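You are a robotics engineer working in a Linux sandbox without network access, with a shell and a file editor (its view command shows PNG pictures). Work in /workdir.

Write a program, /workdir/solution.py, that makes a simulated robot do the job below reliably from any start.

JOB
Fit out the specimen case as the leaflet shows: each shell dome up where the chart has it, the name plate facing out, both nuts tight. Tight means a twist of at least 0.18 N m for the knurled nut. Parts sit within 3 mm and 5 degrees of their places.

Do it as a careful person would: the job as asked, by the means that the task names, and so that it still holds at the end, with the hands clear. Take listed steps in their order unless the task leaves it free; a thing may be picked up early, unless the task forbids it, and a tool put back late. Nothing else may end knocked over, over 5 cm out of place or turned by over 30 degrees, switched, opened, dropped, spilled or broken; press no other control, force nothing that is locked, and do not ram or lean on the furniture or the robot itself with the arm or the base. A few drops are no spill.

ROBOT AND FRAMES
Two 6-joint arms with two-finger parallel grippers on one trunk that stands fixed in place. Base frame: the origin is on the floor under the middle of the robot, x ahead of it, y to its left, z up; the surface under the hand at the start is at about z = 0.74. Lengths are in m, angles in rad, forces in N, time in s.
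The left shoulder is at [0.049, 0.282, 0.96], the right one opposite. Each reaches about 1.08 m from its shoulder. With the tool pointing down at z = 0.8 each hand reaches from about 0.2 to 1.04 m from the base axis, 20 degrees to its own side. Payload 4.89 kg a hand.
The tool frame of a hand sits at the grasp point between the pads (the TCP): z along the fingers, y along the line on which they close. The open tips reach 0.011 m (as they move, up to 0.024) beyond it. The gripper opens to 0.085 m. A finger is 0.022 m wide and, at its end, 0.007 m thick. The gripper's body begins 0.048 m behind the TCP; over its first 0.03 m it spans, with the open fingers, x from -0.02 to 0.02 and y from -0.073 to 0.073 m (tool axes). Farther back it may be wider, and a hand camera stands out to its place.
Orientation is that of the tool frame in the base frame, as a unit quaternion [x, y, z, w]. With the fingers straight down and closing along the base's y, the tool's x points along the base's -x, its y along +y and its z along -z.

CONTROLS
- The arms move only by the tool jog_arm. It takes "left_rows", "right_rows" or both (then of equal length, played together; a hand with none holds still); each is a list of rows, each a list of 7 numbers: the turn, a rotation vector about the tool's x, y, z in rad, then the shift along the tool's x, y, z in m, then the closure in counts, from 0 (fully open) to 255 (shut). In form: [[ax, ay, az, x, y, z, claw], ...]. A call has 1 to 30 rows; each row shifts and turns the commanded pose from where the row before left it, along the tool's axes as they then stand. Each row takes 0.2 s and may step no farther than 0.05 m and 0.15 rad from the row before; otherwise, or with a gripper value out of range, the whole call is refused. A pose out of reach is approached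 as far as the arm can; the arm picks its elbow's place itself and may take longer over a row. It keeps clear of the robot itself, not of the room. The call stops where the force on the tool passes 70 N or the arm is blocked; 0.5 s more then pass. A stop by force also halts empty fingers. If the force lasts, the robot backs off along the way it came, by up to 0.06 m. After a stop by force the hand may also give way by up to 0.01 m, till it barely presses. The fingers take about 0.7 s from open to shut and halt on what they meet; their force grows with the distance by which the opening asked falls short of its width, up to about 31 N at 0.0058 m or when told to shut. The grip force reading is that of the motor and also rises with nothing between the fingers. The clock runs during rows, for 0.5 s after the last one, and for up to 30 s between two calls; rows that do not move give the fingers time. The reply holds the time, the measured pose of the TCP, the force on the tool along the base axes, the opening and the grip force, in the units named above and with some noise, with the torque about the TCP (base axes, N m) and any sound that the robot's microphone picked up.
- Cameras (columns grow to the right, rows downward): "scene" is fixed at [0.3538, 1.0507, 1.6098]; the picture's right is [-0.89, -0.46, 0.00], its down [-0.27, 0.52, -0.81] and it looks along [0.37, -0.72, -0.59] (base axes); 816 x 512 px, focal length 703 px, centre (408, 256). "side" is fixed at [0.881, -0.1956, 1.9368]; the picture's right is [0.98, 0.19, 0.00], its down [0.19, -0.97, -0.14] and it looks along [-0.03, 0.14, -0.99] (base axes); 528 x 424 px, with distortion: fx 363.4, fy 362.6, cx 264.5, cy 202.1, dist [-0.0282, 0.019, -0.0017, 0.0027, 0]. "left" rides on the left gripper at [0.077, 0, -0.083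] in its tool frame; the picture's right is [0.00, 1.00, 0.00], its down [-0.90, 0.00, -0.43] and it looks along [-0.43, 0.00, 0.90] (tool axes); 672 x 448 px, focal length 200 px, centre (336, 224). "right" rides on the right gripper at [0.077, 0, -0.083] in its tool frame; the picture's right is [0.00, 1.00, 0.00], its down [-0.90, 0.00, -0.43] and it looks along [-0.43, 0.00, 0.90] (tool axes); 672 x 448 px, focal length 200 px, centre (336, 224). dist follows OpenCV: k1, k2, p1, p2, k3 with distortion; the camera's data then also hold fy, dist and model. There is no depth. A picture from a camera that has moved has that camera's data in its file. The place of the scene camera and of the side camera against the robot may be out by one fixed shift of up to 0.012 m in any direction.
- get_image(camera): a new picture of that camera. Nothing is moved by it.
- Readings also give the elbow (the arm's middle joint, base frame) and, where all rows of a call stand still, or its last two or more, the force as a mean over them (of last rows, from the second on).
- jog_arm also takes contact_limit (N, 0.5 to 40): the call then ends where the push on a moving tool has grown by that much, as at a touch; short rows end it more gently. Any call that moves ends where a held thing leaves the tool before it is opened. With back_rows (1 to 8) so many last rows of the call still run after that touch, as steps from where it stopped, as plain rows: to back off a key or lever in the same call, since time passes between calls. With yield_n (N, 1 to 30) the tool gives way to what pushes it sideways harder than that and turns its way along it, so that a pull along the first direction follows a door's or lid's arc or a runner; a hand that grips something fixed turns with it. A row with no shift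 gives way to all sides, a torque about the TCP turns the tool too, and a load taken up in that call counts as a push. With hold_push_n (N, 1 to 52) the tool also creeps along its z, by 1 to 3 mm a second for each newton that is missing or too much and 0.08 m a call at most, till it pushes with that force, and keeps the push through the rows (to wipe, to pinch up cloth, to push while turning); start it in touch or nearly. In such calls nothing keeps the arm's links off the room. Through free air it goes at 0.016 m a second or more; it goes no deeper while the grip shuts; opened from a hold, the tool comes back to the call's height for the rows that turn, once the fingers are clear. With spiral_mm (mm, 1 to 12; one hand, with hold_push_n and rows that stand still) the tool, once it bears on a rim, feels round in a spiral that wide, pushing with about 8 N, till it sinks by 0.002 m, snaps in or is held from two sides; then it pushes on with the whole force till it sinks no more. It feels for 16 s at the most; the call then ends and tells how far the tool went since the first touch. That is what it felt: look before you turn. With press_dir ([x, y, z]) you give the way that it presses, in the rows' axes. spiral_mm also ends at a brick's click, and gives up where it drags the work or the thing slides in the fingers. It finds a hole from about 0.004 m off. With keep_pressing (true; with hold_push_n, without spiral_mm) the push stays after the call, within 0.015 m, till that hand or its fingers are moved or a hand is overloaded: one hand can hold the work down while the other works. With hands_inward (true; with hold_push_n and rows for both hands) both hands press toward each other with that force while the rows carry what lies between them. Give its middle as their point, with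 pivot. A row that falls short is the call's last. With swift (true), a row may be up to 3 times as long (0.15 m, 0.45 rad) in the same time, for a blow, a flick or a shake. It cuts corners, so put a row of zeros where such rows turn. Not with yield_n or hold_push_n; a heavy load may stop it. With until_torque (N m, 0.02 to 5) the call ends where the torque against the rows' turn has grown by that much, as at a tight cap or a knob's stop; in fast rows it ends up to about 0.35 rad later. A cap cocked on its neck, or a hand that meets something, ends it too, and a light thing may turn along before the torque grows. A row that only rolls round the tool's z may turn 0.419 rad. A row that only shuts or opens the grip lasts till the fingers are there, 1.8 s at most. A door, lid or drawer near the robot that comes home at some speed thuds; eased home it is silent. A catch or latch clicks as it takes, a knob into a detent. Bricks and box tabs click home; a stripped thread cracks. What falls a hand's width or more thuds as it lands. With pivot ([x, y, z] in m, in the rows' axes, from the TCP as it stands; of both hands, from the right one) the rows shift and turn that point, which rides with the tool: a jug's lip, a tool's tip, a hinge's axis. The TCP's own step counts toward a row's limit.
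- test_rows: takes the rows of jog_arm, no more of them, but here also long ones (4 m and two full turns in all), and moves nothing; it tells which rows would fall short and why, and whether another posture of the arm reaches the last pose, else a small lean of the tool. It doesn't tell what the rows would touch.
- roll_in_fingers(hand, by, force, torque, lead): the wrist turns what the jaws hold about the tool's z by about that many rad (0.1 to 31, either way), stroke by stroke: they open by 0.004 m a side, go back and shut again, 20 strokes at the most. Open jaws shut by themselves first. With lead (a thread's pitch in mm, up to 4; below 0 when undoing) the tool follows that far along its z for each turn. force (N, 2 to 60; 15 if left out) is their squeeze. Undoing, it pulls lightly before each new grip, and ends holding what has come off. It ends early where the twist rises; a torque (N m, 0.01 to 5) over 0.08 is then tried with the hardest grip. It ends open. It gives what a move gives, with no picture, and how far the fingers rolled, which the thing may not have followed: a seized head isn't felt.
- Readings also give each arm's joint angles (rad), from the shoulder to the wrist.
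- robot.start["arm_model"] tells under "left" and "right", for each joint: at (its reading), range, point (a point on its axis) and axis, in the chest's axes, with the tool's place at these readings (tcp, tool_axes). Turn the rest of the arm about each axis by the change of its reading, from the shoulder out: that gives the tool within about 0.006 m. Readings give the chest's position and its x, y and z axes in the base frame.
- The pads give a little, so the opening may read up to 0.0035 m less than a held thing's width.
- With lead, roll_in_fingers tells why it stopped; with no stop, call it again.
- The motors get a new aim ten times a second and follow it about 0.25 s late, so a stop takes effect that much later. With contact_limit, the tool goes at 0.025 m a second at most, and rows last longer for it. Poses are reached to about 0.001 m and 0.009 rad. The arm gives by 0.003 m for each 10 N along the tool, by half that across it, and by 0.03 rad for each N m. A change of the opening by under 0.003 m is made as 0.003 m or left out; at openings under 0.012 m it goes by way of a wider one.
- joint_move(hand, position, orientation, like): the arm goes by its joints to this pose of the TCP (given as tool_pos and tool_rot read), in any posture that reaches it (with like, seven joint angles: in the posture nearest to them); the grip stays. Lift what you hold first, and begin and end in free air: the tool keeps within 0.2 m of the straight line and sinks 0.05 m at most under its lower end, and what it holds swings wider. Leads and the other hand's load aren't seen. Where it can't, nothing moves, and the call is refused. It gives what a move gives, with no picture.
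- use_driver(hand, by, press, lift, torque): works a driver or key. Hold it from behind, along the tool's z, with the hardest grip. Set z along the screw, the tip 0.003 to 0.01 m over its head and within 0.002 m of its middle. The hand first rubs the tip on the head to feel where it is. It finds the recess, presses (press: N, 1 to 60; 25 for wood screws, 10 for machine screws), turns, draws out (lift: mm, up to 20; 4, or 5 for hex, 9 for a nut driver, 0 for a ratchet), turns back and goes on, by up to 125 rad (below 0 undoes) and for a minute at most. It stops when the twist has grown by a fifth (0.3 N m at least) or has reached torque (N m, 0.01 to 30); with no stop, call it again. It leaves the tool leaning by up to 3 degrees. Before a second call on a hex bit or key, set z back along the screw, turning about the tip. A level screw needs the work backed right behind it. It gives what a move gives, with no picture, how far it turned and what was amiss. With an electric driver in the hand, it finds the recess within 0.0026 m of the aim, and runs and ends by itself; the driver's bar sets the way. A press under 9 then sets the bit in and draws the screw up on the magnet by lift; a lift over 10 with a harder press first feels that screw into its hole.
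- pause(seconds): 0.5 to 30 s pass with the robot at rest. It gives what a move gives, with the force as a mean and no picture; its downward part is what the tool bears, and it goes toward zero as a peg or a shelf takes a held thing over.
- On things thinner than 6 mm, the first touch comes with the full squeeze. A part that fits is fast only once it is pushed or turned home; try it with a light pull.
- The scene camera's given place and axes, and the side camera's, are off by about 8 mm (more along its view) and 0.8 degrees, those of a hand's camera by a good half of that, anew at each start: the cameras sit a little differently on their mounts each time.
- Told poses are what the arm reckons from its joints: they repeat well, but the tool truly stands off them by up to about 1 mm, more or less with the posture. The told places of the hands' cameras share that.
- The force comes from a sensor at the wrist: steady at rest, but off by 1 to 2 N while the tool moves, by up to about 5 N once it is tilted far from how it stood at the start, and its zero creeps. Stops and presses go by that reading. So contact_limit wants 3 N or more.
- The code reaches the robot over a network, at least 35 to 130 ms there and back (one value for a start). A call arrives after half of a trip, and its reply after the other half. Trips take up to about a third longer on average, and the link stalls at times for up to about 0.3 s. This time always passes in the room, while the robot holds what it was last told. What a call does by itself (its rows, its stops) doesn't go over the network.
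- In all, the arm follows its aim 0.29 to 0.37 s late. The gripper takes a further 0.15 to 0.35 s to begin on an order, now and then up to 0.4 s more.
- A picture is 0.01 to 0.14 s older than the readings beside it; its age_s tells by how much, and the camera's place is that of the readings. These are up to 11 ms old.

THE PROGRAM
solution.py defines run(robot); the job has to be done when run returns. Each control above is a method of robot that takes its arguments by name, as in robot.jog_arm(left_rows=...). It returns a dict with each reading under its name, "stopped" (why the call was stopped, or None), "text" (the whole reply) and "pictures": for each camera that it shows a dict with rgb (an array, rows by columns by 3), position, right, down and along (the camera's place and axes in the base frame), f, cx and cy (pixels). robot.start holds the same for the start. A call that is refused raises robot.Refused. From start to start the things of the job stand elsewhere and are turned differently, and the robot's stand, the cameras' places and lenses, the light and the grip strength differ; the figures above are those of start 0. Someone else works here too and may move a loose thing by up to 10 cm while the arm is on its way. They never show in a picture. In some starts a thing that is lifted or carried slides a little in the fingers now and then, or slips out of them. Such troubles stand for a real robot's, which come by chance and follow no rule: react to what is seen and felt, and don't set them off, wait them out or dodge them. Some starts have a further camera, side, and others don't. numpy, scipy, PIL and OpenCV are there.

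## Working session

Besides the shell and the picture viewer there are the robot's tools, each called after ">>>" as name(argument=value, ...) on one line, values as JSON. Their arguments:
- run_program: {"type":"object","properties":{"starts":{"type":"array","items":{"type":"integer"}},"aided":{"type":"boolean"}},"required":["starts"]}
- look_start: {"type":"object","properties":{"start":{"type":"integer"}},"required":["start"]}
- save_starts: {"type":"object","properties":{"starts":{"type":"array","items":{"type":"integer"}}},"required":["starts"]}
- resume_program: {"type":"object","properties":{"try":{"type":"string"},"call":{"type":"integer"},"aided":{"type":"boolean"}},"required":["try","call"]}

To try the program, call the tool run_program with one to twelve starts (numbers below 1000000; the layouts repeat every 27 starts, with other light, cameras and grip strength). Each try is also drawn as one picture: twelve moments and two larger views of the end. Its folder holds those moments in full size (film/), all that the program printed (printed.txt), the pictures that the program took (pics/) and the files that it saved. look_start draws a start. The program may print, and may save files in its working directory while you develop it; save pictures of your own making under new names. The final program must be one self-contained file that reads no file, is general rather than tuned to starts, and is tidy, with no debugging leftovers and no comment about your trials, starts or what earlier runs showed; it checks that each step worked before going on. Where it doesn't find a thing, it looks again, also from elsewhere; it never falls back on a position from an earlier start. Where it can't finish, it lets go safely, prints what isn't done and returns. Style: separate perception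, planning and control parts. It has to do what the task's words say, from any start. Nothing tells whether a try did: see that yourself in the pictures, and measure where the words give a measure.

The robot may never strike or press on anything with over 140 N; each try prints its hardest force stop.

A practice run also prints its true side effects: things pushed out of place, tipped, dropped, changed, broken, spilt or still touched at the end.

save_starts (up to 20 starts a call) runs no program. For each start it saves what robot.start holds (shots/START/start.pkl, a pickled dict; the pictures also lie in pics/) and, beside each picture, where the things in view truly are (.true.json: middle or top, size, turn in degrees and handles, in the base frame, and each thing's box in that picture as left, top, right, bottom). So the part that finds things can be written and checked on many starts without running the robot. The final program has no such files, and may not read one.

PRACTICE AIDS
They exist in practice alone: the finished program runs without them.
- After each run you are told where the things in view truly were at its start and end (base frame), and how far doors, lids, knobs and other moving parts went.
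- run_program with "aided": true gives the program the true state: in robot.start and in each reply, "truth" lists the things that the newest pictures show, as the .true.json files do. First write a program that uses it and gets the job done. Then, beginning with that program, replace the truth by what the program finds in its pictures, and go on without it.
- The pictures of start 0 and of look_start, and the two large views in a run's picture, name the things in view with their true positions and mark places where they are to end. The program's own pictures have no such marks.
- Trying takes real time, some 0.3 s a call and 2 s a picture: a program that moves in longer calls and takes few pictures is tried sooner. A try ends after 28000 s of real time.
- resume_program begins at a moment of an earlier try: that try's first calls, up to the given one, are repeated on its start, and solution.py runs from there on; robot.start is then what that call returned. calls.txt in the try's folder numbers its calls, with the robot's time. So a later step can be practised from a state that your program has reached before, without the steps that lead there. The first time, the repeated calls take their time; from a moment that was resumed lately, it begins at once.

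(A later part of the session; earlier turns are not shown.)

```bash
cd /workdir/dev; cat src/d_tumbled.py src/e_plan.py src/f_ctl.py
```

```text
# ---- Dividers, the plate and the lid after a fall: the outline of the face that is uppermost is looked for.


@dataclass(eq=False)
class Face:
    """A counter-clockwise outline, its pose in the thing, and the tint by which it stands out."""
    outline: Shape
    frame: np.ndarray
    tint: object


def lightness(colours):
    return colours.mean(axis=-1)


def likeness(colour, spread):
    return lambda colours: np.exp(-0.5 * (((appearance(colours) - colour) / spread) ** 2).sum(axis=-1))


SLATE, WHITE = likeness((-0.95, 0.14, 0.13), (0.35, 0.12, 0.2)), likeness((0.35, -0.05, -0.09), (0.2, 0.08, 0.12))


def loop(corners, z=0.0):
    """The edges round a level polygon; the long ones get their points more thinly."""
    pairs = zip(corners, np.roll(corners, -1, axis=0))
    return [line((*a, z), (*b, z), 1.5 + np.linalg.norm(b - a) / 14) for a, b in pairs]


def strip_faces(strip, notches=(), side=1, tints=(lightness,) * 3):
    """The top, the front and the back of a strip. Its notches are in the upper side (1) or the lower one (-1)."""
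    half, thick, height = strip.boxes[0, 1] / MM
    rim = [(x + dx, y) for x in reversed(notches) for dx, y in ((3, height / 2), (3, 0), (-3, 0), (-3, height / 2))]
    flank = side * np.array([(-half, -height / 2), (half, -height / 2), (half, height / 2), *rim, (-half, height / 2)])
    top = np.array([(-half, -thick), (half, -thick), (half, thick), (-half, thick)])
    front = rigid(turn((np.pi / 2, 0, 0)), (0, -thick * MM, height * MM / 2))
    frames = flat(0, 0, 0, height * MM), front, flat(0, 0, np.pi) @ front
    return [Face(shape_from_mm(loop(corners)), *rest) for corners, *rest in zip((top, flank, flank), frames, tints)]


def lid_faces():
    rail = np.array([(-181.5, 67.5), (181.5, 67.5), (181.5, 77.5), (-181.5, 77.5)])
    return [Face(shape_from_mm([*loop(rail), *loop(-rail), ring((0, 0, 16.6), 11, 12)]), flat(0, 0, 0, 7.9 * MM), redness)]


FACES = {LONG_DIVIDER: strip_faces(LONG_DIVIDER, SHORT_SLOTS_MM), SHORT_DIVIDER: strip_faces(SHORT_DIVIDER, (0,), -1),
         PLATE: strip_faces(PLATE, tints=(SLATE, WHITE, SLATE)), LID: lid_faces()}


def face_edges(view, face, blank):
    """The directions in which the face's outline would run along the edges of a picture, but for known bodies."""
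    valid = view.clear.astype(np.uint8)
    for body in blank:
        for low, high in body.shape.boxes:
            corners = view.project(apply(body.pose, list(product(*zip(low - MM, high + MM)))))
            cv2.fillConvexPoly(valid, cv2.convexHull(corners.clip(-9999, 9999).astype(np.int32)), 0)
    tint = face.tint(cv2.GaussianBlur(np.log(view.rgb + 8), (0, 0), 0.7) - view.table_colour())
    slope = cv2.Sobel(tint, -1, 1, 0) + 1j * cv2.Sobel(tint, -1, 0, 1)
    return 1j * slope / np.hypot(abs(slope), 0.4) * valid


def find_face(face, near, views, blank):
    """The merit and the pose of a face that lies about level near a pose: random poses are bettered step by step."""
    random, count = np.random.default_rng(0), 100000
    poses = np.tile(np.eye(4), (count, 1, 1))
    angles = random.normal(0, (18, 5, 10), (count, 3)) * DEG + (yaw_of(near @ face.frame), 0, 0)
    poses[:, :3, :3] = Rotation.from_euler("ZYX", angles).as_matrix()
    poses[:, :2, 3] = random.normal(near[:2, 3], 0.035, (count, 2))
    poses[:, 2, 3] = TABLE + face.frame[2, 3] * face.frame[2, 2] + random.triangular(0, 0.008, 0.055, count)
    length, width, _ = np.maximum(face.outline.points.max(axis=0), 0.012)
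    spread = np.array([3, 1, 1, 1 / width, 1 / length, 1 / length]) * MM
    edges = [face_edges(view, face, blank) for view in views]
    for blur, keep in zip((3, 2.5, 2, 2, 1.5, 1.5, 1.2, 1, 0.7, 0.5, 0.5), (700, 400, 300, 200, 100, 70, 50, 40, 30, 20, 1)):
        merits = np.mean([edge_merits(face.outline, poses, *pair, blur, 1) for pair in zip(views, edges)], axis=0)
        merits -= 0.4 * (1 - poses[:, 2, 2])
        best = merits.reshape(-1, 50).argmax(axis=1) + np.arange(0, len(poses), 50)
        best = best[np.argsort(-merits[best])[:keep]]
        steps = random.normal(0, spread * blur, (keep * 50, 6)) * (random.random((keep * 50, 6)) < 0.4)
        poses, kept = stepped(poses[best].repeat(50, axis=0), steps), poses[best[0]]
    return merits[best[0]], kept


def find_fallen(body, views, blank):
    """The face that a fallen body shows uppermost, with its merit and its pose."""
    return max(((face, *find_face(face, body.pose, views, blank)) for face in FACES[body.shape]), key=lambda found: found[1])


# ======================================================================================
# Planning
# ======================================================================================

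SIDES = {"left": 1, "right": -1}
TOOL_DOWN = np.diag([-1.0, 1.0, -1.0])
OPEN = 0.085
CLEAR_Z = TABLE + 0.09
CARRY_Z = TABLE + STUD_TOP + 0.01
CAMERA_BACK = CAMERA_MOUNT[0, 3]


def tool_pose(x, y, z, yaw=0.0, lean=0.0):
    """Fingers down. At yaw 0 they close along y and the camera is on the robot's side; a lean points them ahead."""
    return rigid(turn(yaw * UP) @ turn((0, -lean, 0)) @ TOOL_DOWN, (x, y, z))


def tool_yaw(pose):
    return np.arctan2(-pose[0, 1], pose[1, 1])


def shoulder(side):
    return np.array([0.06, 0.42 * SIDES[side], 0.96])


def within_reach(side, pose):
    """Whether the upper arm and the forearm together span the way to the wrist, and the wrist can roll so far."""
    wrist = pose[:3, 3] - 0.242 * pose[:3, 2] - shoulder(side)
    bearing = np.arctan2(wrist[1], wrist[0]) + SIDES[side] * np.arcsin(0.134 / max(np.hypot(*wrist[:2]), 0.14))
    outward, sideways = turn(bearing * UP).T[:2]
    offset = np.cross(pose[:3, 2], sideways)
    span = wrist - 0.1 * offset / np.linalg.norm(offset)
    return np.hypot(span @ outward, span[2]) < 0.808 and abs(tool_yaw(pose) - bearing) < 165 * DEG


def pulled_in(side, pose):
    """The pose, moved toward the shoulder as far as reach demands."""
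    inward = np.r_[shoulder(side)[:2] - pose[:2, 3], 0]
    for share in np.arange(0, 0.5, 0.002):
        if within_reach(side, shifted(pose, share * inward)):
            return shifted(pose, share * inward)
    return pose


def look_pose(side, place, height, yaw=0.0, lean=0.0):
    """The camera about that high over the place."""
    x, y = place[:2, 3] + CAMERA_BACK * np.array([np.cos(yaw), np.sin(yaw)])
    return pulled_in(side, tool_pose(x, y, TABLE + height + CAMERA_MOUNT[2, 3], yaw, lean))


def grip_at(x, y, z, yaw, lean, gap):
    """The tool in a thing's frame, with the lowest edge of its fingertips at that height."""
    tips = tool_pose(x, y, z + FINGER_HALF_WIDTH * abs(np.sin(lean)), yaw, lean)
    return shifted(tips, -tip_reach(gap) * tips[:3, 2])


def squared(pose, yaw=-90 * DEG):
    """The pose of a thing that looks the same from both ends, taken the way round that is nearer to the yaw."""
    return pose if abs(wrap(yaw_of(pose) - yaw)) <= 90 * DEG else pose @ flat(0, 0, np.pi)


def first_in_reach(side, grips, poses, lift=0.02):
    """The first grip with which the hand reaches the thing in all these poses, and a little above them."""
    for grip in grips:
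        if all(within_reach(side, raised(pose @ grip, height)) for pose in poses for height in (0, lift)):
            return grip
    return None


LEANS = np.arange(0, 36, 3) * DEG


def knob_grips():
    """For a squared lid."""
    return [grip_at(0, 0, 7 * MM, 90 * DEG, lean, 22 * MM) for lean in LEANS]


def swayed(grip):
    """A grip on a strip, and the same swayed to either side about the fingertips, for a little more reach."""
    tips = rigid(position=apply(grip, (0, 0, 0.02)))
    return [tips @ nudge((0, 0, 0, sway * DEG, 0, 0)) @ inverse(tips) @ grip for sway in (0, 3, -3, 5, -5, 7, -7, 9, -9)]


def face_grip(strip, along=0.0, yaw=0.0, lean=0.0):
    """By the faces of a standing strip, as low as its seat allows."""
    return grip_at(along, 0, PLATE_HEIGHT - 7 * MM if strip.shape is PLATE else 9 * MM, yaw, lean, 5 * MM)


OFF_CENTRE = 17 * MM
HAND_OVER = rigid(turn((45 * DEG, 0, 0)), (0.72, 0, TABLE + 0.11))


def edge_grips(strip, face):
    """Across a lying strip, with room left for a grip off its centre: the tool, and the strip once it is squeezed."""
    half, thick, height = strip.shape.boxes[0, 1]
    pose = strip.pose @ face.frame
    deviations = sorted(product((0, 9, -9, 18, -18), repeat=3), key=lambda angles: np.abs(angles) @ (2, 1, 2))
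    for x in (-23 * MM, -45 * MM, 57 * MM)[:1 if strip.shape is PLATE else 3]:
        middle = flat(x * face.frame[0, 0], 0, 0, -thick)
        for sway, lean, twist in np.array(deviations) * DEG:
            settled = pose @ middle @ nudge((0, 0, 0, sway - pose[2, 1] / 2, 0, twist))
            grip = first_in_reach("right", [grip_at(0, 0, -thick, 0, lean, height)], [settled], 0.03)
            if grip is not None:
                yield settled @ grip, settled @ inverse(face.frame @ middle)
                break


def wall_grips():
    """For the near wall of a squared case, left of its middle."""
    return [grip_at(x * MM, -74 * MM, 22 * MM, 0, lean, 11 * MM) for lean in LEANS for x in (-52, -72)]


def lid_parking(case_start, case_now):
    """A place for the lid behind the case, on the ground that the case has left free."""
    start, now = squared(case_start), squared(case_now)
    corners = np.array([(x, -0.078, 0) for x in (-0.182, 0.182)])
    for share in np.arange(0.5, 1.001, 0.02):
        place = flat(*((1 - share) * now[:2, 3] + share * start[:2, 3]),
                     (1 - share) * yaw_of(now) + share * yaw_of(start), TABLE)
        if apply(inverse(now) @ place, corners)[:, 1].min() > 0.1:
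            break
    return place


def clearance(points, bodies):
    """The level distance of each point from the nearest of the bodies."""
    least = np.full(len(points), np.inf)
    for body in bodies:
        local, (low, high) = apply(inverse(body.pose), points)[:, :2], body.shape.boxes[0, :, :2]
        least = np.minimum(least, np.linalg.norm(local - np.clip(local, low, high), axis=1))
    return least


def reaches_upright(side, place):
    return all(within_reach(side, tool_pose(*place[:2, 3], TABLE + z)) for z in (0.02, 0.1))


def bearing_of(side, place):
    x, y = place[:2, 3] - shoulder(side)[:2]
    return np.arctan2(y, x)


def least_lean(side, place):
    """How far the hand must lean to reach the place."""
    for lean in np.arange(0, 46, 3) * DEG:
        pose = flat(*place[:2, 3], 0, TABLE) @ grip_at(0.008 * (lean > 0), 0, 0, bearing_of(side, place), lean, 0.04)
        if reaches_upright(side, place) or lean and all(within_reach(side, raised(pose, z)) for z in (0, 0.04)):
            break
    return lean


DIAGONAL = 41 * DEG


def closing_yaws(piece):
    """The tool's yaws against a piece with which the fingers hold it firmly."""
    if piece.arms:
        return np.pi / 2 + np.arange(piece.arms) * np.pi / piece.arms
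    return np.arange(0, 1 if piece.oblong else 180, 3) * DEG


def release_height(shell):
    """Where the open fingers would be too wide for the cell, only their thin ends go into it."""
    return DIVIDER_HEIGHT - 5.5 * MM if shell.oblong and shell.width > 31 else 0.0


def span_of(piece, pose, frame):
    """Where a piece begins and ends along the y of a frame."""
    outline = apply(inverse(frame) @ pose, np.c_[piece.outline(), np.zeros(60)])
    return outline[:, 1].min(), outline[:, 1].max()


@dataclass
class Pinch:
    """How to take a piece: the tool, with the shut fingertips on the ground, and the opening to go down with.

    `room` is the least space between a finger and the piece, and `settled` the piece's pose once it is squeezed.
    """
    tool: np.ndarray
    width: float
    opening: float
    room: float
    settled: np.ndarray


def table_pinch(side, piece, pose, obstacles):
    lean = least_lean(side, pose)
    yaws = bearing_of(side, pose) + np.array([0, -15, 15]) * DEG if lean else yaw_of(pose) + closing_yaws(piece)
    options = []
    for yaw in wrap(yaws, np.pi):
        frame = flat(*pose[:2, 3], yaw, pose[2, 3])
        low, high = span_of(piece, pose, frame)
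        tool = frame @ grip_at(0.005 * (lean > 0), (low + high) / 2, 0, 0, lean, high - low)
        fingers = [(x, y, 0) for x in (-0.011, 0.011) for y in (low - 0.02, high + 0.02)]
        merit = min(clearance(apply(frame, fingers), obstacles).min(), 0.01) - 0.001 * abs(yaw)
        options.append((merit + within_reach(side, raised(tool, 0.04)), Pinch(tool, high - low, high - low + 0.012, 0.006, pose)))
    return max(options, key=lambda option: option[0])[1]


def cell_pinch(shell, pose, cell):
    """The fingers keep clear of the walls of the cell and, as far as that allows, of the shell."""
    off, options = inverse(cell) @ pose, []
    for angle in np.arange(0, 180, 3) * DEG:
        yaw, twist = yaw_of(off) + angle, min(wrap(angle - closing_yaws(shell), np.pi), key=abs)
        over = flat(*off[:2, 3], yaw, off[2, 3])
        low, high = span_of(shell, off, over)
        middle, lopsided = apply(over, (0, (low + high) / 2, 0)), np.mean(span_of(shell, off @ flat(0, 0, twist), over))
        for opening in np.arange(24, 48) * MM:
            corners = [(s * x, opening / 2 + y, 0) for x, y in ((0.011, 0.007), (0.007, 0.0135)) for s in (1, -1)]
            play = CELL_HALF - 1.1 * MM - abs(apply(flat(0, 0, yaw), corners)[:, :2]).max(axis=0)
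            if play.min() > 0 and abs(twist) < 50 * DEG:
                frame = flat(*np.clip(middle[:2], -play, play), yaw, off[2, 3])
                aside, across, _ = apply(inverse(frame), middle)
                room = (opening - high + low) / 2 - abs(across)
                merit = min(room, 3 * MM) - 0.4 * max(abs(aside) - 2 * MM, 0) - 5 * MM * abs(twist)
                settled = frame @ flat(aside, -lopsided, twist - angle)
                options.append((merit, cell @ frame, high - low, opening, room, cell @ settled))
    _, frame, width, *rest = max(options, key=lambda option: option[0])
    return Pinch(squared(frame, 0) @ grip_at(0, 0, 0, 0, 0, width), width, *rest)


RAKE_GAP = 16 * MM


def rake_way(side, piece, pose, obstacles):
    """The tool behind a far piece and at the end of a clear lane that leads to upright reach, or None."""
    behind, best, most = piece.length * MM / 2 + 0.017, None, 0.02
    for angle in np.array([0, -15, 15, -30, 30, -45, 45]) * DEG:
        frame = flat(*pose[:2, 3], bearing_of(side, pose) + angle, pose[2, 3])
        grip = first_in_reach(side, [grip_at(behind, 0, 0, 0, lean, RAKE_GAP) for lean in LEANS], [frame], 0.04)
        for length in np.arange(0.03, 0.2, 0.01):
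            end = frame @ flat(-length, 0)
            lane = apply(frame, np.c_[np.linspace(-length, behind, 20), np.zeros((20, 2))])
            room = min(clearance(lane, obstacles).min(), clearance(lane[:1], obstacles)[0] - 0.015, 0.04)
            if grip is not None and room > most + MM and reaches_upright(side, end @ flat(0.025, 0)):
                best, most = (frame @ grip, end @ flat(-0.006, 0) @ grip), room
    return best


def tool_for(place, in_hand, yaw):
    """The tool, turned to that yaw or its opposite, such that what it holds is at the place."""
    pose = rigid(turn(wrap(yaw, np.pi) * UP) @ TOOL_DOWN)
    return shifted(pose, place[:3, 3] - (pose @ in_hand)[:3, 3])


def free_spot(sides, near, obstacles):
    """A clear place on the table that these hands reach upright."""
    points = Grid((0.66, -0.6), (0.9, 0.55), 0.01).points(TABLE).reshape(-1, 3)
    merit = np.minimum(clearance(points, obstacles), 0.06) - 0.03 * np.linalg.norm(points - near[:3, 3], axis=1)
    for point in points[np.argsort(-merit)]:
        if all(reaches_upright(side, rigid(position=point + (0.02, 0, 0))) for side in sides):
            return rigid(position=point)
    return None


def lane_to(goal, start, case):
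    """Poses that lead round the back of the case to the goal, so that a load passes over little of what is fitted."""
    frame = squared(case)
    (x0, y0, _), (x1, y1, _) = apply(inverse(frame), [start[:3, 3], goal[:3, 3]])
    corners = [(np.sign(x0) * 0.215, 0.125)] * int(y0 < 0.125 and abs(x0) > 0.184) + [(x1, 0.125)] * int(abs(x0) > 0.184 or y0 > 0.08)
    return [shifted(goal, frame[:3, :2] @ (x - x1, y - y1)) for x, y in corners]


def filling_order(case):
    """The shells of the row nearer to the robot come first, from the right."""
    seats = {shell: inverse(squared(case)) @ case @ cell_seat(name) for name, shell in SHELLS.items()}
    return sorted(seats, key=lambda shell: (seats[shell][1, 3] > 0, -seats[shell][0, 3]))


def plate_by_corner(x, y, z, lean):
    """The name plate in the frame of the case, by a lower corner that dips and that is tipped toward the wall."""
    return rigid(turn((4 * DEG, 0, 0)) @ turn((0, lean, 0)), (x, y, z)) @ flat(-30 * MM, 0)


MOST_TORQUE = 0.28


def nut_torque(squeeze):
    """Well over the twist that counts as tight, but under that at which fingers of this strength slip."""
    return float(np.clip(0.0105 * squeeze, 0.2, MOST_TORQUE))


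def spiral(pose, radius, sink):
    """A way that rubs round the pose in widening turns, sinks meanwhile, and ends in the middle."""
    shares = np.sqrt(np.arange(1, 41) / 40)
    turns = [(radius * k * np.cos(6 * np.pi * k), radius * k * np.sin(6 * np.pi * k), -sink * k * k) for k in shares]
    return [shifted(pose, shift) for shift in turns] + [raised(pose, -sink)]


def between(start, end, share):
    """A pose on the way; the yaw goes the plain way, never round the back."""
    yaws = tool_yaw(start), tool_yaw(end)
    first, last = (turn(-yaw * UP) @ pose[:3, :3] for yaw, pose in zip(yaws, (start, end)))
    rotation = turn((yaws[0] + share * (yaws[1] - yaws[0])) * UP) @ first @ turn(share * turn_vector(first.T @ last))
    return rigid(rotation, start[:3, 3] + share * (end[:3, 3] - start[:3, 3]))


def way_through(poses, step):
    """The poses, with more between them, so that no step is longer than the rows of a jog may be."""
    way = [poses[0]]
    for start, end in zip(poses, poses[1:]):
        angle = abs(tool_yaw(end) - tool_yaw(start)) + np.arccos(np.clip(start[:3, 2] @ end[:3, 2], -1, 1))
        count = int(max(np.linalg.norm(end[:3, 3] - start[:3, 3]) / step, angle / min(0.14, 4 * step))) + 1
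        way += [between(start, end, (k + 1) / count) for k in range(count)]
    return way


def over_the_top(side, start, end, z=CLEAR_Z):
    """Up, across above all that stands on the table, and down to the end."""
    rise = [pulled_in(side, at_height(start, max(z, start[2, 3])))]
    if start[2, 3] < z and distance(start, rise[0]) > 0:
        rise.insert(0, pulled_in(side, raised(start, 0.02)))
    return rise + [pulled_in(side, at_height(end, max(z, end[2, 3]))), end]


def misplacement(piece, pose, place):
    """How far a piece is from its place, as a share of what the job allows."""
    angle = wrap(yaw_of(inverse(place) @ pose), np.pi) * piece.oblong
    return max(distance(pose, place) / (3 * MM), abs(angle) / (5 * DEG))


def levelled(pose):
    return flat(pose[0, 3], pose[1, 3], yaw_of(pose), pose[2, 3])


# ======================================================================================
# Control
# ======================================================================================


class Trouble(Exception):
    """A step didn't work."""


class Hand:
    """One arm with its gripper and camera.

    Jogs are relative, so the commanded pose is tracked in `aim`. The body that the fingers hold is the `load`;
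    its pose follows the hand until it is let go or lost.
    """

    DEAD_BAND = np.array([0.0007] * 3 + [0.006] * 3)

    def __init__(self, robot, side):
        self.robot, self.side, self.camera = robot, side, Camera()
        self.load = self.in_hand = None
        self._read(robot.start)
        self.aim, self.opening = self.pose, self.gap

    def _read(self, reply):
        rotation = Rotation.from_quat(reply[f"{self.side}_tool_rot"]).as_matrix()
        self.pose = rigid(rotation, reply[f"{self.side}_tool_pos"])
        self.gap, self.squeeze = reply[f"{self.side}_finger_gap"], reply[f"{self.side}_finger_force"]
        self.joints = reply[f"{self.side}_joint angles"]
        if self.load:
            self.load.pose = self.pose @ self.in_hand
            if not self.pinching or "left the tool" in (reply["stopped"] or ""):
                self.load = None

    def _call(self, control, **arguments):
        """Returns why the call was stopped, or None."""
        try:
            reply = control(**arguments)
        except self.robot.Refused as refusal:
            raise Trouble(f"the robot refused: {refusal}") from refusal
        self._read(reply)
        return reply["stopped"]

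    def offset_from(self, pose):
        """The measured pose less the given one: three shifts and three turns, in the base's axes."""
        return np.r_[self.pose[:3, 3] - pose[:3, 3], turn_vector(self.pose[:3, :3] @ pose[:3, :3].T)]

    def _jog(self, way, **options):
        """Plays a way that begins at the aim. Returns why it was stopped, or None."""
        claw = int(np.clip(round((0.0853 - self.opening) / 0.000333), 0, 255))
        steps = [inverse(start) @ end for start, end in zip(way, way[1:])]
        rows = [[*map(float, turn_vector(step[:3, :3])), *map(float, step[:3, 3]), claw] for step in steps]
        stopped = self._call(self.robot.jog_arm, **{f"{self.side}_rows": rows}, **options)
        aim = way[-1]
        if stopped:
            passed = way_through(way, 0.0005)
            aim = min(passed, key=lambda pose: np.linalg.norm(self.offset_from(pose) * (1, 1, 1, 0.1, 0.1, 0.1)))
        offset = self.offset_from(aim)
        offset -= np.clip(offset, -self.DEAD_BAND, self.DEAD_BAND)
        self.aim = rigid(turn(offset[3:]) @ aim[:3, :3], aim[:3, 3] + offset[:3])
        return stopped

    def move(self, *poses, step=0.04, **options):
        """Goes through the poses in straight lines. Returns why it was stopped, or None."""
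        way = way_through([self.aim, *poses], step)[1:]
        for first in range(0, len(way), 28):
            stopped = self._jog([self.aim] + way[first:first + 28], **options)
            if stopped:
                return stopped
        return None

    def go(self, *poses, step=0.04):
        """A move through free air, which nothing should stop."""
        stopped = self.move(*poses, step=step)
        if stopped:
            raise Trouble(f"the {self.side} hand was {stopped}")

    def rise(self, height, step=0.04):
        self.go(raised(self.aim, height), step=step)

    def travel(self, pose, z=CLEAR_Z, step=0.04):
        self.go(*over_the_top(self.side, self.aim, pose, z), step=step)

    def tool_at(self, place):
        """The pose of the tool that brings its load to that place."""
        return place @ inverse(self.in_hand)

    def carry(self, pose, via=()):
        """Travels with the underside of the load above all that stands on the table, and feels its way down."""
        self.check_hold()
        z = CARRY_Z + pose[2, 3] - (pose @ self.in_hand)[2, 3]
        *rise, over, end = over_the_top(self.side, self.aim, pose, z)
        self.go(*rise, *(pulled_in(self.side, at_height(corner, z)) for corner in via), over, step=0.02)
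        self.check_hold()
        if np.linalg.norm((end - self.aim)[:3, 3]) > 2 * MM and self.touch(end, 8, 0.005):
            self.rise(0.003)
        self.check_hold()

    def touch(self, pose, limit=4.0, step=0.0025):
        """Feels its way toward the pose. Returns how far short of it the hand ended."""
        stopped = self.move(pose, step=step, contact_limit=limit)
        return float(np.linalg.norm(self.offset_from(pose)[:3])) if stopped else 0.0

    def set_opening(self, opening):
        self.opening = opening
        if self._jog([self.aim, self.aim]):
            self._jog([self.aim, self.aim])

    @property
    def pinching(self):
        return self.opening == 0 and self.gap > 1.5 * MM

    def grasp(self, body, least, most):
        """Shuts the fingers on a body, whose width between them has to lie within these bounds."""
        self.set_opening(0)
        if not least < self.gap < most:
            self.set_opening(min(self.gap + 0.008, OPEN))
            raise Trouble(f"the {self.side} hand missed its grip")
        self.load, self.in_hand = body, inverse(self.pose) @ body.pose

    def check_hold(self):
        if not self.load:
            raise Trouble(f"the {self.side} hand lost what it held")

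    def load_is_at(self, pose):
        """Corrects the grip by what was seen or felt."""
        self.check_hold()
        self.load.pose, self.in_hand = pose, inverse(self.pose) @ pose

    def screw(self, angle, lead, torque):
        """Turns what the jaws hold, stroke by stroke, and ends open. Returns whether the twist stopped it."""
        self.load = None
        stopped = self._call(self.robot.roll_in_fingers, hand=self.side, by=angle, lead=lead, torque=torque)
        self.aim, self.opening = self.pose, self.gap
        return any(word in (stopped or "") for word in ("torque", "too hard"))

    def unwind(self):
        """Rolls the upright tool back to yaw 0, the way round that the wrist allows."""
        shares = np.linspace(0, 1, 15) * (self.joints[0] - self.joints[-1])
        self._jog([self.aim @ flat(0, 0, share) for share in shares])

    def look(self):
        picture = self.robot.get_image(camera=self.side)["pictures"][self.side]
        return View(picture, self.camera, self.pose[:3, 3], self.gap)
```

```bash
cd /workdir/dev; sed -n 1,360p src/g_job.py
```

```text
# ======================================================================================
# The job
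# ======================================================================================

NEAR_TABLE = np.array([0.02, 0.02, 0.001, 0.003, 0.003, 0.1])
LID_IN_FINGERS = np.array([0.003, 0.003, 0.003, 0.03, 0.02, 0.03])
STRIP_IN_FINGERS = np.array([0, 0.001, 0, 0, 0, 0.01])
LOOKOUTS = {"left": ((0.88, 0.2, 0.92), (0.86, 0.45, 0.95), (0.74, 0.36, 0.92), (0.9, -0.02, 0.98)),
            "right": ((0.74, -0.1, 0.93), (0.88, -0.28, 0.95), (0.74, -0.3, 0.93), (0.9, 0.08, 0.98))}
LID_SLIDES = steps_within((0, 6 * MM, 6 * MM, 6 * DEG, 0, 9 * DEG), (1, 7, 7, 9, 1, 37))


class Job:
    def __init__(self, robot):
        self.left, self.right = Hand(robot, "left"), Hand(robot, "right")
        self.case = self.case_start = self.work = self.lid = self.rack = None
        self.strips, self.in_rack, self.seated = [], [], []
        self.pieces, self.on_studs, self.searched = {}, {}, set()

    # ---- Shared steps

    def park(self, hand):
        pose = tool_pose(0.56, 0.5 * SIDES[hand.side], 0.98)
        if distance(hand.aim, pose) > 0.01:
            hand.opening = OPEN
            hand.travel(pose)

    def take_turn(self, hand):
        """Gets the other hand out of the way."""
        self.park(self.left if hand is self.right else self.right)
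        return hand

    def look_from(self, hand, pose):
        hand.opening = OPEN
        hand.travel(pulled_in(hand.side, pose))
        return hand.look()

    def refit(self, body, view, others=()):
        """Finds the case or the lid again, near where it was or farther off."""
        start, body.freedom = body.pose, NEAR_TABLE
        pattern, name = (CASE_PATTERN, "case") if body is self.case else (LID_PATTERN, "lid")
        for radius in (0, 0.33):
            if radius:
                yaws = yaw_of(start) + np.arange(-20, 20.1, 1.5) * DEG
                body.pose, _ = slide_pattern(pattern, [view], Grid.around(start, radius, 2 * MM), yaws,
                                             ground=start[2, 3])
            fit([body, *others], [view], (6, 4, 2.5, 1.5, 1.5))
            note("refit", name, radius, ps(body.pose), body.support, body.seen, "moved", distance(start, body.pose) / MM)
            if body.seen > 40 and body.support > (0.45 if distance(start, body.pose) < 3 * MM else 0.72):
                body.pose = at_height(levelled(body.pose), start[2, 3])
                return
        body.pose = start
        raise Trouble(f"the {name} is not where it was")

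    def find_again(self, body):
        """Finds a strip or the lid that has left its place or the fingers. Returns its uppermost face."""
        stations = ((0, 0, 0.2), (0, 0.09, 0.175), (0, -0.09, 0.175), (-0.07, 0, 0.175))
        views = [self.look_from(self.right, look_pose("right", shifted(body.pose, (dx, dy, 0)), height))
                 for dx, dy, height in stations]
        face, merit, pose = find_fallen(body, views, self.in_rack + self.seated)
        note("fallen", FACES[body.shape].index(face), merit, ps(pose), "tilt", turn_vector(levelled(pose)[:3, :3].T @ pose[:3, :3]) / DEG, "from", ps(body.pose))
        if merit < 0.3:
            raise Trouble("a part that is not in its place wasn't found")
        if body is not self.lid and face is FACES[body.shape][0]:
            pose = levelled(pose)
        body.pose = pose @ inverse(face.frame)
        return face

    def obstacles(self, but=None):
        return ([Body(CASE_BULK, self.case.pose), Body(LID_BULK, self.lid.pose), Body(RACK_BULK, self.rack)]
                + [body for piece, body in self.pieces.items() if piece is not but])

    def in_case(self, pose):
        return clearance(pose[None, :3, 3], self.obstacles()[:1])[0] == 0

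    def on_ground(self, pose):
        """The level pose on what lies below this one."""
        under = [clearance(pose[None, :3, 3], [body])[0] == 0 for body in self.obstacles()[:3]]
        heights = np.array([TABLE + CASE_FLOOR, self.lid.pose[2, 3] + GLASS_TOP, TABLE + RACK_TOP])
        return at_height(levelled(pose), heights[under].max(initial=TABLE))

    # ---- Getting to know the table

    def find_case(self):
        for x, y in ((0.82, -0.08), (0.74, -0.2), (0.8, 0.06), (0.8, -0.35)):
            view = self.look_from(self.right, tool_pose(x, y, 0.98))
            pose, score = find_pattern(CASE_PATTERN, [view], -90 * DEG)
            note("search", ps(pose), score)
            if score > 0.5:
                return pose, view
        raise Trouble("the case wasn't found")

    def calibrated(self, views, rough):
        case = calibrate(views, rough)
        note("camera", ms(views[0].camera), case.support, ps(case.pose))
        if case.support < 0.75:
            raise Trouble("a camera could not be calibrated")
        return case

    def survey(self):
        self.take_turn(self.right)
        rough, first = self.find_case()
        x, y = rough[:2, 3]
        stations = ((-0.11, -0.32, 0.97, 0), (-0.12, -0.05, 0.89, 0), (-0.13, -0.06, 0.92, -80), (-0.13, 0.02, 0.92, 80))
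        views = [first] + [self.look_from(self.right, tool_pose(x + dx, y + dy, z, yaw * DEG))
                           for dx, dy, z, yaw in stations]
        self.case = self.calibrated(views, rough)
        if not holder_shows(views, self.case.pose):
            self.case.pose = self.case.pose @ flat(0, 0, np.pi)

        self.lid = Body(LID, find_pattern(LID_PATTERN, views[:1], -90 * DEG, [self.case])[0], ON_TABLE)
        self.refit(self.lid, views[0])
        self.case_start, self.work = self.case.pose, self.lid.pose
        self.rack, score = find_pattern(RACK_PATTERN, views[:3], 0, [self.case])
        note("case", ps(self.case.pose), "rack", ps(self.rack), score)
        if score < 0.5:
            raise Trouble("the rack wasn't found")
        self.strips = ([Body(LONG_DIVIDER, self.rack @ RACK_LONG, ON_TABLE / 5)]
                       + [Body(SHORT_DIVIDER, self.rack @ pose, ON_TABLE / 5) for pose in RACK_SHORTS]
                       + [Body(PLATE, self.rack @ RACK_PLATE, ON_TABLE / 5)])
        self.in_rack = list(self.strips)
        fit(self.in_rack, views[:2], (2.5, 2, 1.5))

        self.take_turn(self.left)
        stations = ((-0.12, 0.12, 0.9, 0), (-0.14, 0.12, 0.92, -80), (-0.14, 0.14, 0.92, 70), (-0.11, 0.26, 0.96, 0))
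        self.calibrated([self.look_from(self.left, tool_pose(x + dx, y + dy, z, yaw * DEG))
                         for dx, dy, z, yaw in stations], self.case.pose)

    # ---- The lid and the case change places, so that the hands can work upright on the case

    def grip_knob(self, target):
        """Grips the lid such that the hand can bring it to the target."""
        hand = self.take_turn(self.right)
        height = self.lid.pose[2, 3] - TABLE
        if min(abs(height), abs(height - CASE_TOP)) > 2 * MM:
            self.find_again(self.lid)
        else:
            self.refit(self.lid, self.look_from(hand, look_pose("right", self.lid.pose, 0.19 + height)))
        grip = first_in_reach("right", knob_grips(), [self.lid.pose, target], 0.05)
        if grip is None:
            raise Trouble("the lid is out of reach")
        hand.opening = 0.04
        hand.travel(raised(self.lid.pose @ grip, 0.025), CLEAR_Z + 0.02)
        if hand.touch(self.lid.pose @ grip) > 4 * MM:
            raise Trouble("the fingers met the lid from above")
        hand.grasp(self.lid, 19 * MM, 26 * MM)
        return hand

    def see_case_from_left(self):
        self.refit(self.case, self.look_from(self.left, look_pose("left", shifted(self.case.pose, (0, 0.1, 0)), 0.2)))

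    def drag_case(self, target):
        hand, start = self.left, squared(self.case.pose)
        grip = first_in_reach("left", wall_grips(), [start, target], 0.03)
        if grip is None:
            raise Trouble("the case is out of reach")
        hand.opening = 0.03
        hand.travel(raised(start @ grip, 0.03))
        if hand.touch(start @ grip) < 3 * MM:
            hand.grasp(self.case, 7 * MM, 15 * MM)
            hand.move(target @ grip, step=0.01, contact_limit=12)
            hand.set_opening(0.03)
            self.case.pose = at_height(levelled(self.case.pose), TABLE)
        hand.rise(0.04)

    def bring_case_near(self):
        hand = self.grip_knob(squared(self.case_start))
        aside = hand.tool_at(shifted(self.work, (0.02, -0.22, 0.066)))
        hand.carry(aside)
        for attempt in range(4):
            self.see_case_from_left()
            if distance(self.case.pose, self.work) < 0.015:
                break
            if attempt == 3:
                raise Trouble("the case could not be drawn near")
            self.drag_case(self.work)
        self.park(self.left)
        parking = lid_parking(self.case_start, self.case.pose)
        note("work", ps(self.work), "case", ps(self.case.pose), "parking", ps(parking))
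        hand.carry(raised(hand.tool_at(parking), 0.008))
        hand.touch(raised(hand.tool_at(parking), -0.004), 3)
        hand.set_opening(0.04)
        hand.rise(0.03)
        self.lid.pose = parking

    def recalibrate(self, hand):
        """Sharpens the calibration with pictures from close by."""
        self.take_turn(hand)
        side = SIDES[hand.side]
        stations = ((0.08 * side, 0.2, 0), (0.04 * side, 0.16, -85 * side), (-0.06 * side, 0.17, 0), (0, 0.16, 85 * side))
        views = [self.look_from(hand, look_pose(hand.side, shifted(self.case.pose, (0, dy, 0)), height, yaw * DEG))
                 for dy, height, yaw in stations]
        self.refit(self.case, views[0])
        case = Body(CASE, self.case.pose, ON_TABLE)
        fit([case], views, (3, 2, 1.5, 1.5), remount=True)
        note("camera", ms(hand.camera), case.support, ps(case.pose))
        self.case.pose = (case if case.support > 0.75 else self.calibrated(views, self.case.pose)).pose

    # ---- Dividers and name plate

    def grip_strip(self, hand, strip, grip):
        """Takes a standing strip by its faces."""
        tool = first_in_reach(hand.side, swayed(grip), [strip.pose], 0.03)
        if tool is None:
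            raise Trouble("a part is out of reach")
        hand.opening = 0.018
        hand.travel(raised(strip.pose @ tool, 0.022))
        if hand.touch(strip.pose @ tool, step=0.004) > 2 * MM:
            raise Trouble("the fingers met a part from above")
        hand.grasp(strip, 2.5 * MM, 6.5 * MM)
        hand.load_is_at(hand.pose @ inverse(grip))

    def take_by_edges(self, strip, face):
        hand, width = self.right, strip.shape.boxes[0, 1, 2]
        hand.opening = width + 0.012
        for tool, settled in edge_grips(strip, face):
            hand.travel(tool @ flat(0, 0, 0, -0.025))
            short = hand.touch(tool @ flat(0, 0, 0, 0.001), 3)
            note("edges", short / MM)
            if short < 4 * MM:
                hand.rise(0.0004)
                strip.pose = settled
                hand.grasp(strip, width - 4 * MM, width + 3 * MM)
                return
        raise Trouble("the fingers found no room beside a fallen part")

    def take_lying(self, strip, face, seat):
        """The right hand lifts a lying strip by its edges and tilts it; the left takes it over by its faces."""
        right, left = self.right, self.left
        if strip.shape is not PLATE:
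            front = FACES[strip.shape][1]
            strip.pose, face = strip.pose @ face.frame @ inverse(front.frame), front
        grips = [face_grip(strip, OFF_CENTRE + 0.02 * lean, yaw_of(face.frame), lean) for lean in LEANS]
        grip = first_in_reach("left", grips, [self.case.pose @ seat], 0.05)
        if grip is None:
            raise Trouble("the place for a fallen part is out of reach")
        self.take_by_edges(strip, face)
        right.carry(right.tool_at(HAND_OVER @ inverse(face.frame)))
        left.opening = 0.018
        left.travel(strip.pose @ grip @ flat(0, 0, 0, -0.04))
        left.touch(strip.pose @ grip, step=0.004)
        left.grasp(strip, 2.5 * MM, 6.5 * MM)
        right.set_opening(right.gap + 0.01)
        right.go(right.aim @ flat(0, 0, 0, -0.04))
        left.load_is_at(left.pose @ inverse(grip))
        return self.take_turn(left)

    def take_strip(self, strip, seat, along=0.0):
        """Returns the hand that holds the strip by its faces."""
        hand, grip = self.take_turn(self.right), face_grip(strip, along)
        if strip in self.in_rack:
            view = self.look_from(hand, look_pose("right", strip.pose @ flat(-0.03, 0), 0.175, yaw_of(strip.pose)))
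            fit(self.in_rack, [view], (3, 2, 1.5, 1.5))
            note("rack fit", ps(strip.pose), strip.support)
        undisturbed = strip in self.in_rack and strip.support > 0.55
        self.in_rack = [other for other in self.in_rack if other is not strip]
        if not undisturbed:
            face = self.find_again(strip)
            if face is not FACES[strip.shape][0]:
                return self.take_lying(strip, face, seat)
        self.grip_strip(hand, strip, grip)
        hand.rise(0.015, 0.008)
        return hand

    def line_up(self, hand, seat, tolerance, landmark=None):
        """Corrects the hand until a picture shows its load in line with the seat, a pose in the case."""
        for _ in range(4):
            hand.check_hold()
            part, view = hand.load, hand.look()
            part.pose = view.tool @ hand.in_hand
            if part is self.lid:
                hunt(part, view, LID_SLIDES, KNOB_MIDDLE)
            self.refit(self.case, view, [part, *self.seated])
            if landmark:
                part.pose = part.pose @ flat(end_shift(view, part, landmark, 12 * MM) or 0, 0)
            hand.in_hand, place = inverse(view.tool) @ part.pose, self.case.pose @ seat
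            off = inverse(place) @ part.pose
            note("part", ps(off), part.support, part.seen, "grip", ps(inverse(hand.in_hand)), "tilt", turn_vector(off[:3, :3])[:2] / DEG)
            if abs(off[:2, 3]).max() < tolerance and abs(yaw_of(off)) < tolerance / 0.12:
                return
            hand.go(at_height(place, 0) @ inverse(at_height(levelled(part.pose), 0)) @ view.tool)

    def rest_on_walls(self, hand, force):
        """Presses the strip that the hand holds on the walls below, which sets it level in the fingers."""
        if not hand.touch(raised(hand.aim, -0.022), force):
            raise Trouble("a part didn't come to rest on the walls")
        hand.load_is_at(at_height(levelled(hand.pose @ hand.in_hand), TABLE + CASE_TOP))

    def seat_divider(self, hand, seat, landmark):
        """Rubs a divider into its slots."""
        rim, beside = CASE_TOP - CASE_FLOOR, seat @ flat(0, 9 * MM)
        hand.carry(raised(hand.tool_at(self.case.pose @ beside), rim + 0.012))
        divider = hand.load
        divider.freedom = STRIP_IN_FINGERS
        self.line_up(hand, beside, 1.5 * MM, landmark)
        self.rest_on_walls(hand, 6)
        above = raised(hand.tool_at(self.case.pose @ seat), rim + 0.004)
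        hand.go(raised(hand.aim, 0.004), above, step=0.005)
        self.line_up(hand, seat, 0.7 * MM, landmark)
        hand.rise(-0.0055, 0.003)
        for _ in range(3):
            hand.go(*spiral(hand.aim, 2.2 * MM, 3 * MM))
            hand.touch(at_height(hand.aim, above[2, 3] - rim - 0.008), 8, 0.004)
            hand.check_hold()
            note("left", (divider.pose[2, 3] - TABLE - CASE_FLOOR) / MM, "grip", ps(inverse(self.case.pose @ seat) @ hand.pose))
            if divider.pose[2, 3] < TABLE + CASE_FLOOR + 4 * MM:
                hand.set_opening(0.016)
                hand.rise(0.04)
                self.seated.append(Body(divider.shape, self.case.pose @ seat))
                return
        raise Trouble("a divider didn't go down into its slots")

    def fit_long(self):
        seat = inverse(self.case.pose) @ squared(self.case.pose @ SEAT_LONG, 90 * DEG)
        self.seat_divider(self.take_strip(self.strips[0], seat), seat, -94 * MM)

    def fit_short(self, number):
        seat = sorted(SEAT_SHORTS, key=lambda seat: -(self.case.pose @ seat)[1, 3])[number]
        seat = inverse(self.case.pose) @ squared(self.case.pose @ seat, 0)
        self.seat_divider(self.take_strip(self.strips[1 + number], seat, OFF_CENTRE), seat, -72.5 * MM)

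    def insert_plate(self, hand):
        """One corner goes down the wall into the holder and on to its end; the other follows, and the plate drops."""
        on_wall = flat(0, -76 * MM, 0, CASE_TOP + 0.012)
        hand.carry(hand.tool_at(self.case.pose @ on_wall))
        self.refit(self.case, hand.look(), self.seated)
        hand.go(hand.tool_at(self.case.pose @ on_wall))
        self.rest_on_walls(hand, 8)

        def corner_at(x, y, z, lean=6 * DEG):
            return hand.tool_at(self.case.pose @ plate_by_corner(x * MM, y * MM, z * MM, lean))

        hand.go(raised(hand.aim, 0.003), corner_at(24.5, -85, 41), corner_at(24.5, -85, 28), step=0.005)
        hand.go(corner_at(24.5, -80.2, 28), step=0.002)
        short = hand.touch(corner_at(24.5, -80.2, 21.5), 6, 0.0015)
        note("corner in", short / MM)
        if short > 1.5 * MM:
            hand.go(corner_at(24.5, -85, 28), corner_at(24.5, -85, 45), step=0.005)
            return False
        short = hand.touch(corner_at(36, -80.2, 21.5), 3, 0.001)
        end = 36.7 - short / MM
        note("end", end)
        hand.go(corner_at(end, -80.5, 21.5, 0), step=0.001)
        hand.touch(corner_at(end, -80.8, 14, 0), 4, 0.001)
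        hand.check_hold()
        note("plate", ps(inverse(self.case.pose @ SEAT_PLATE) @ hand.load.pose))
        hand.rise(0.001)
        hand.set_opening(0.015)
        return True

    def fit_plate(self):
        plate = self.strips[5]
        hand = self.take_strip(plate, SEAT_PLATE)
        for _ in range(4):
            if not self.insert_plate(hand):
                continue
            probe = self.case.pose @ SEAT_PLATE @ grip_at(0, 9 * MM, PLATE_HEIGHT, 0, 0, 0.015)
            hand.go(raised(hand.aim, 0.018), raised(probe, 0.022))
            proud = hand.touch(raised(probe, -0.004), 5) - 4 * MM
            hand.rise(0.03)
```

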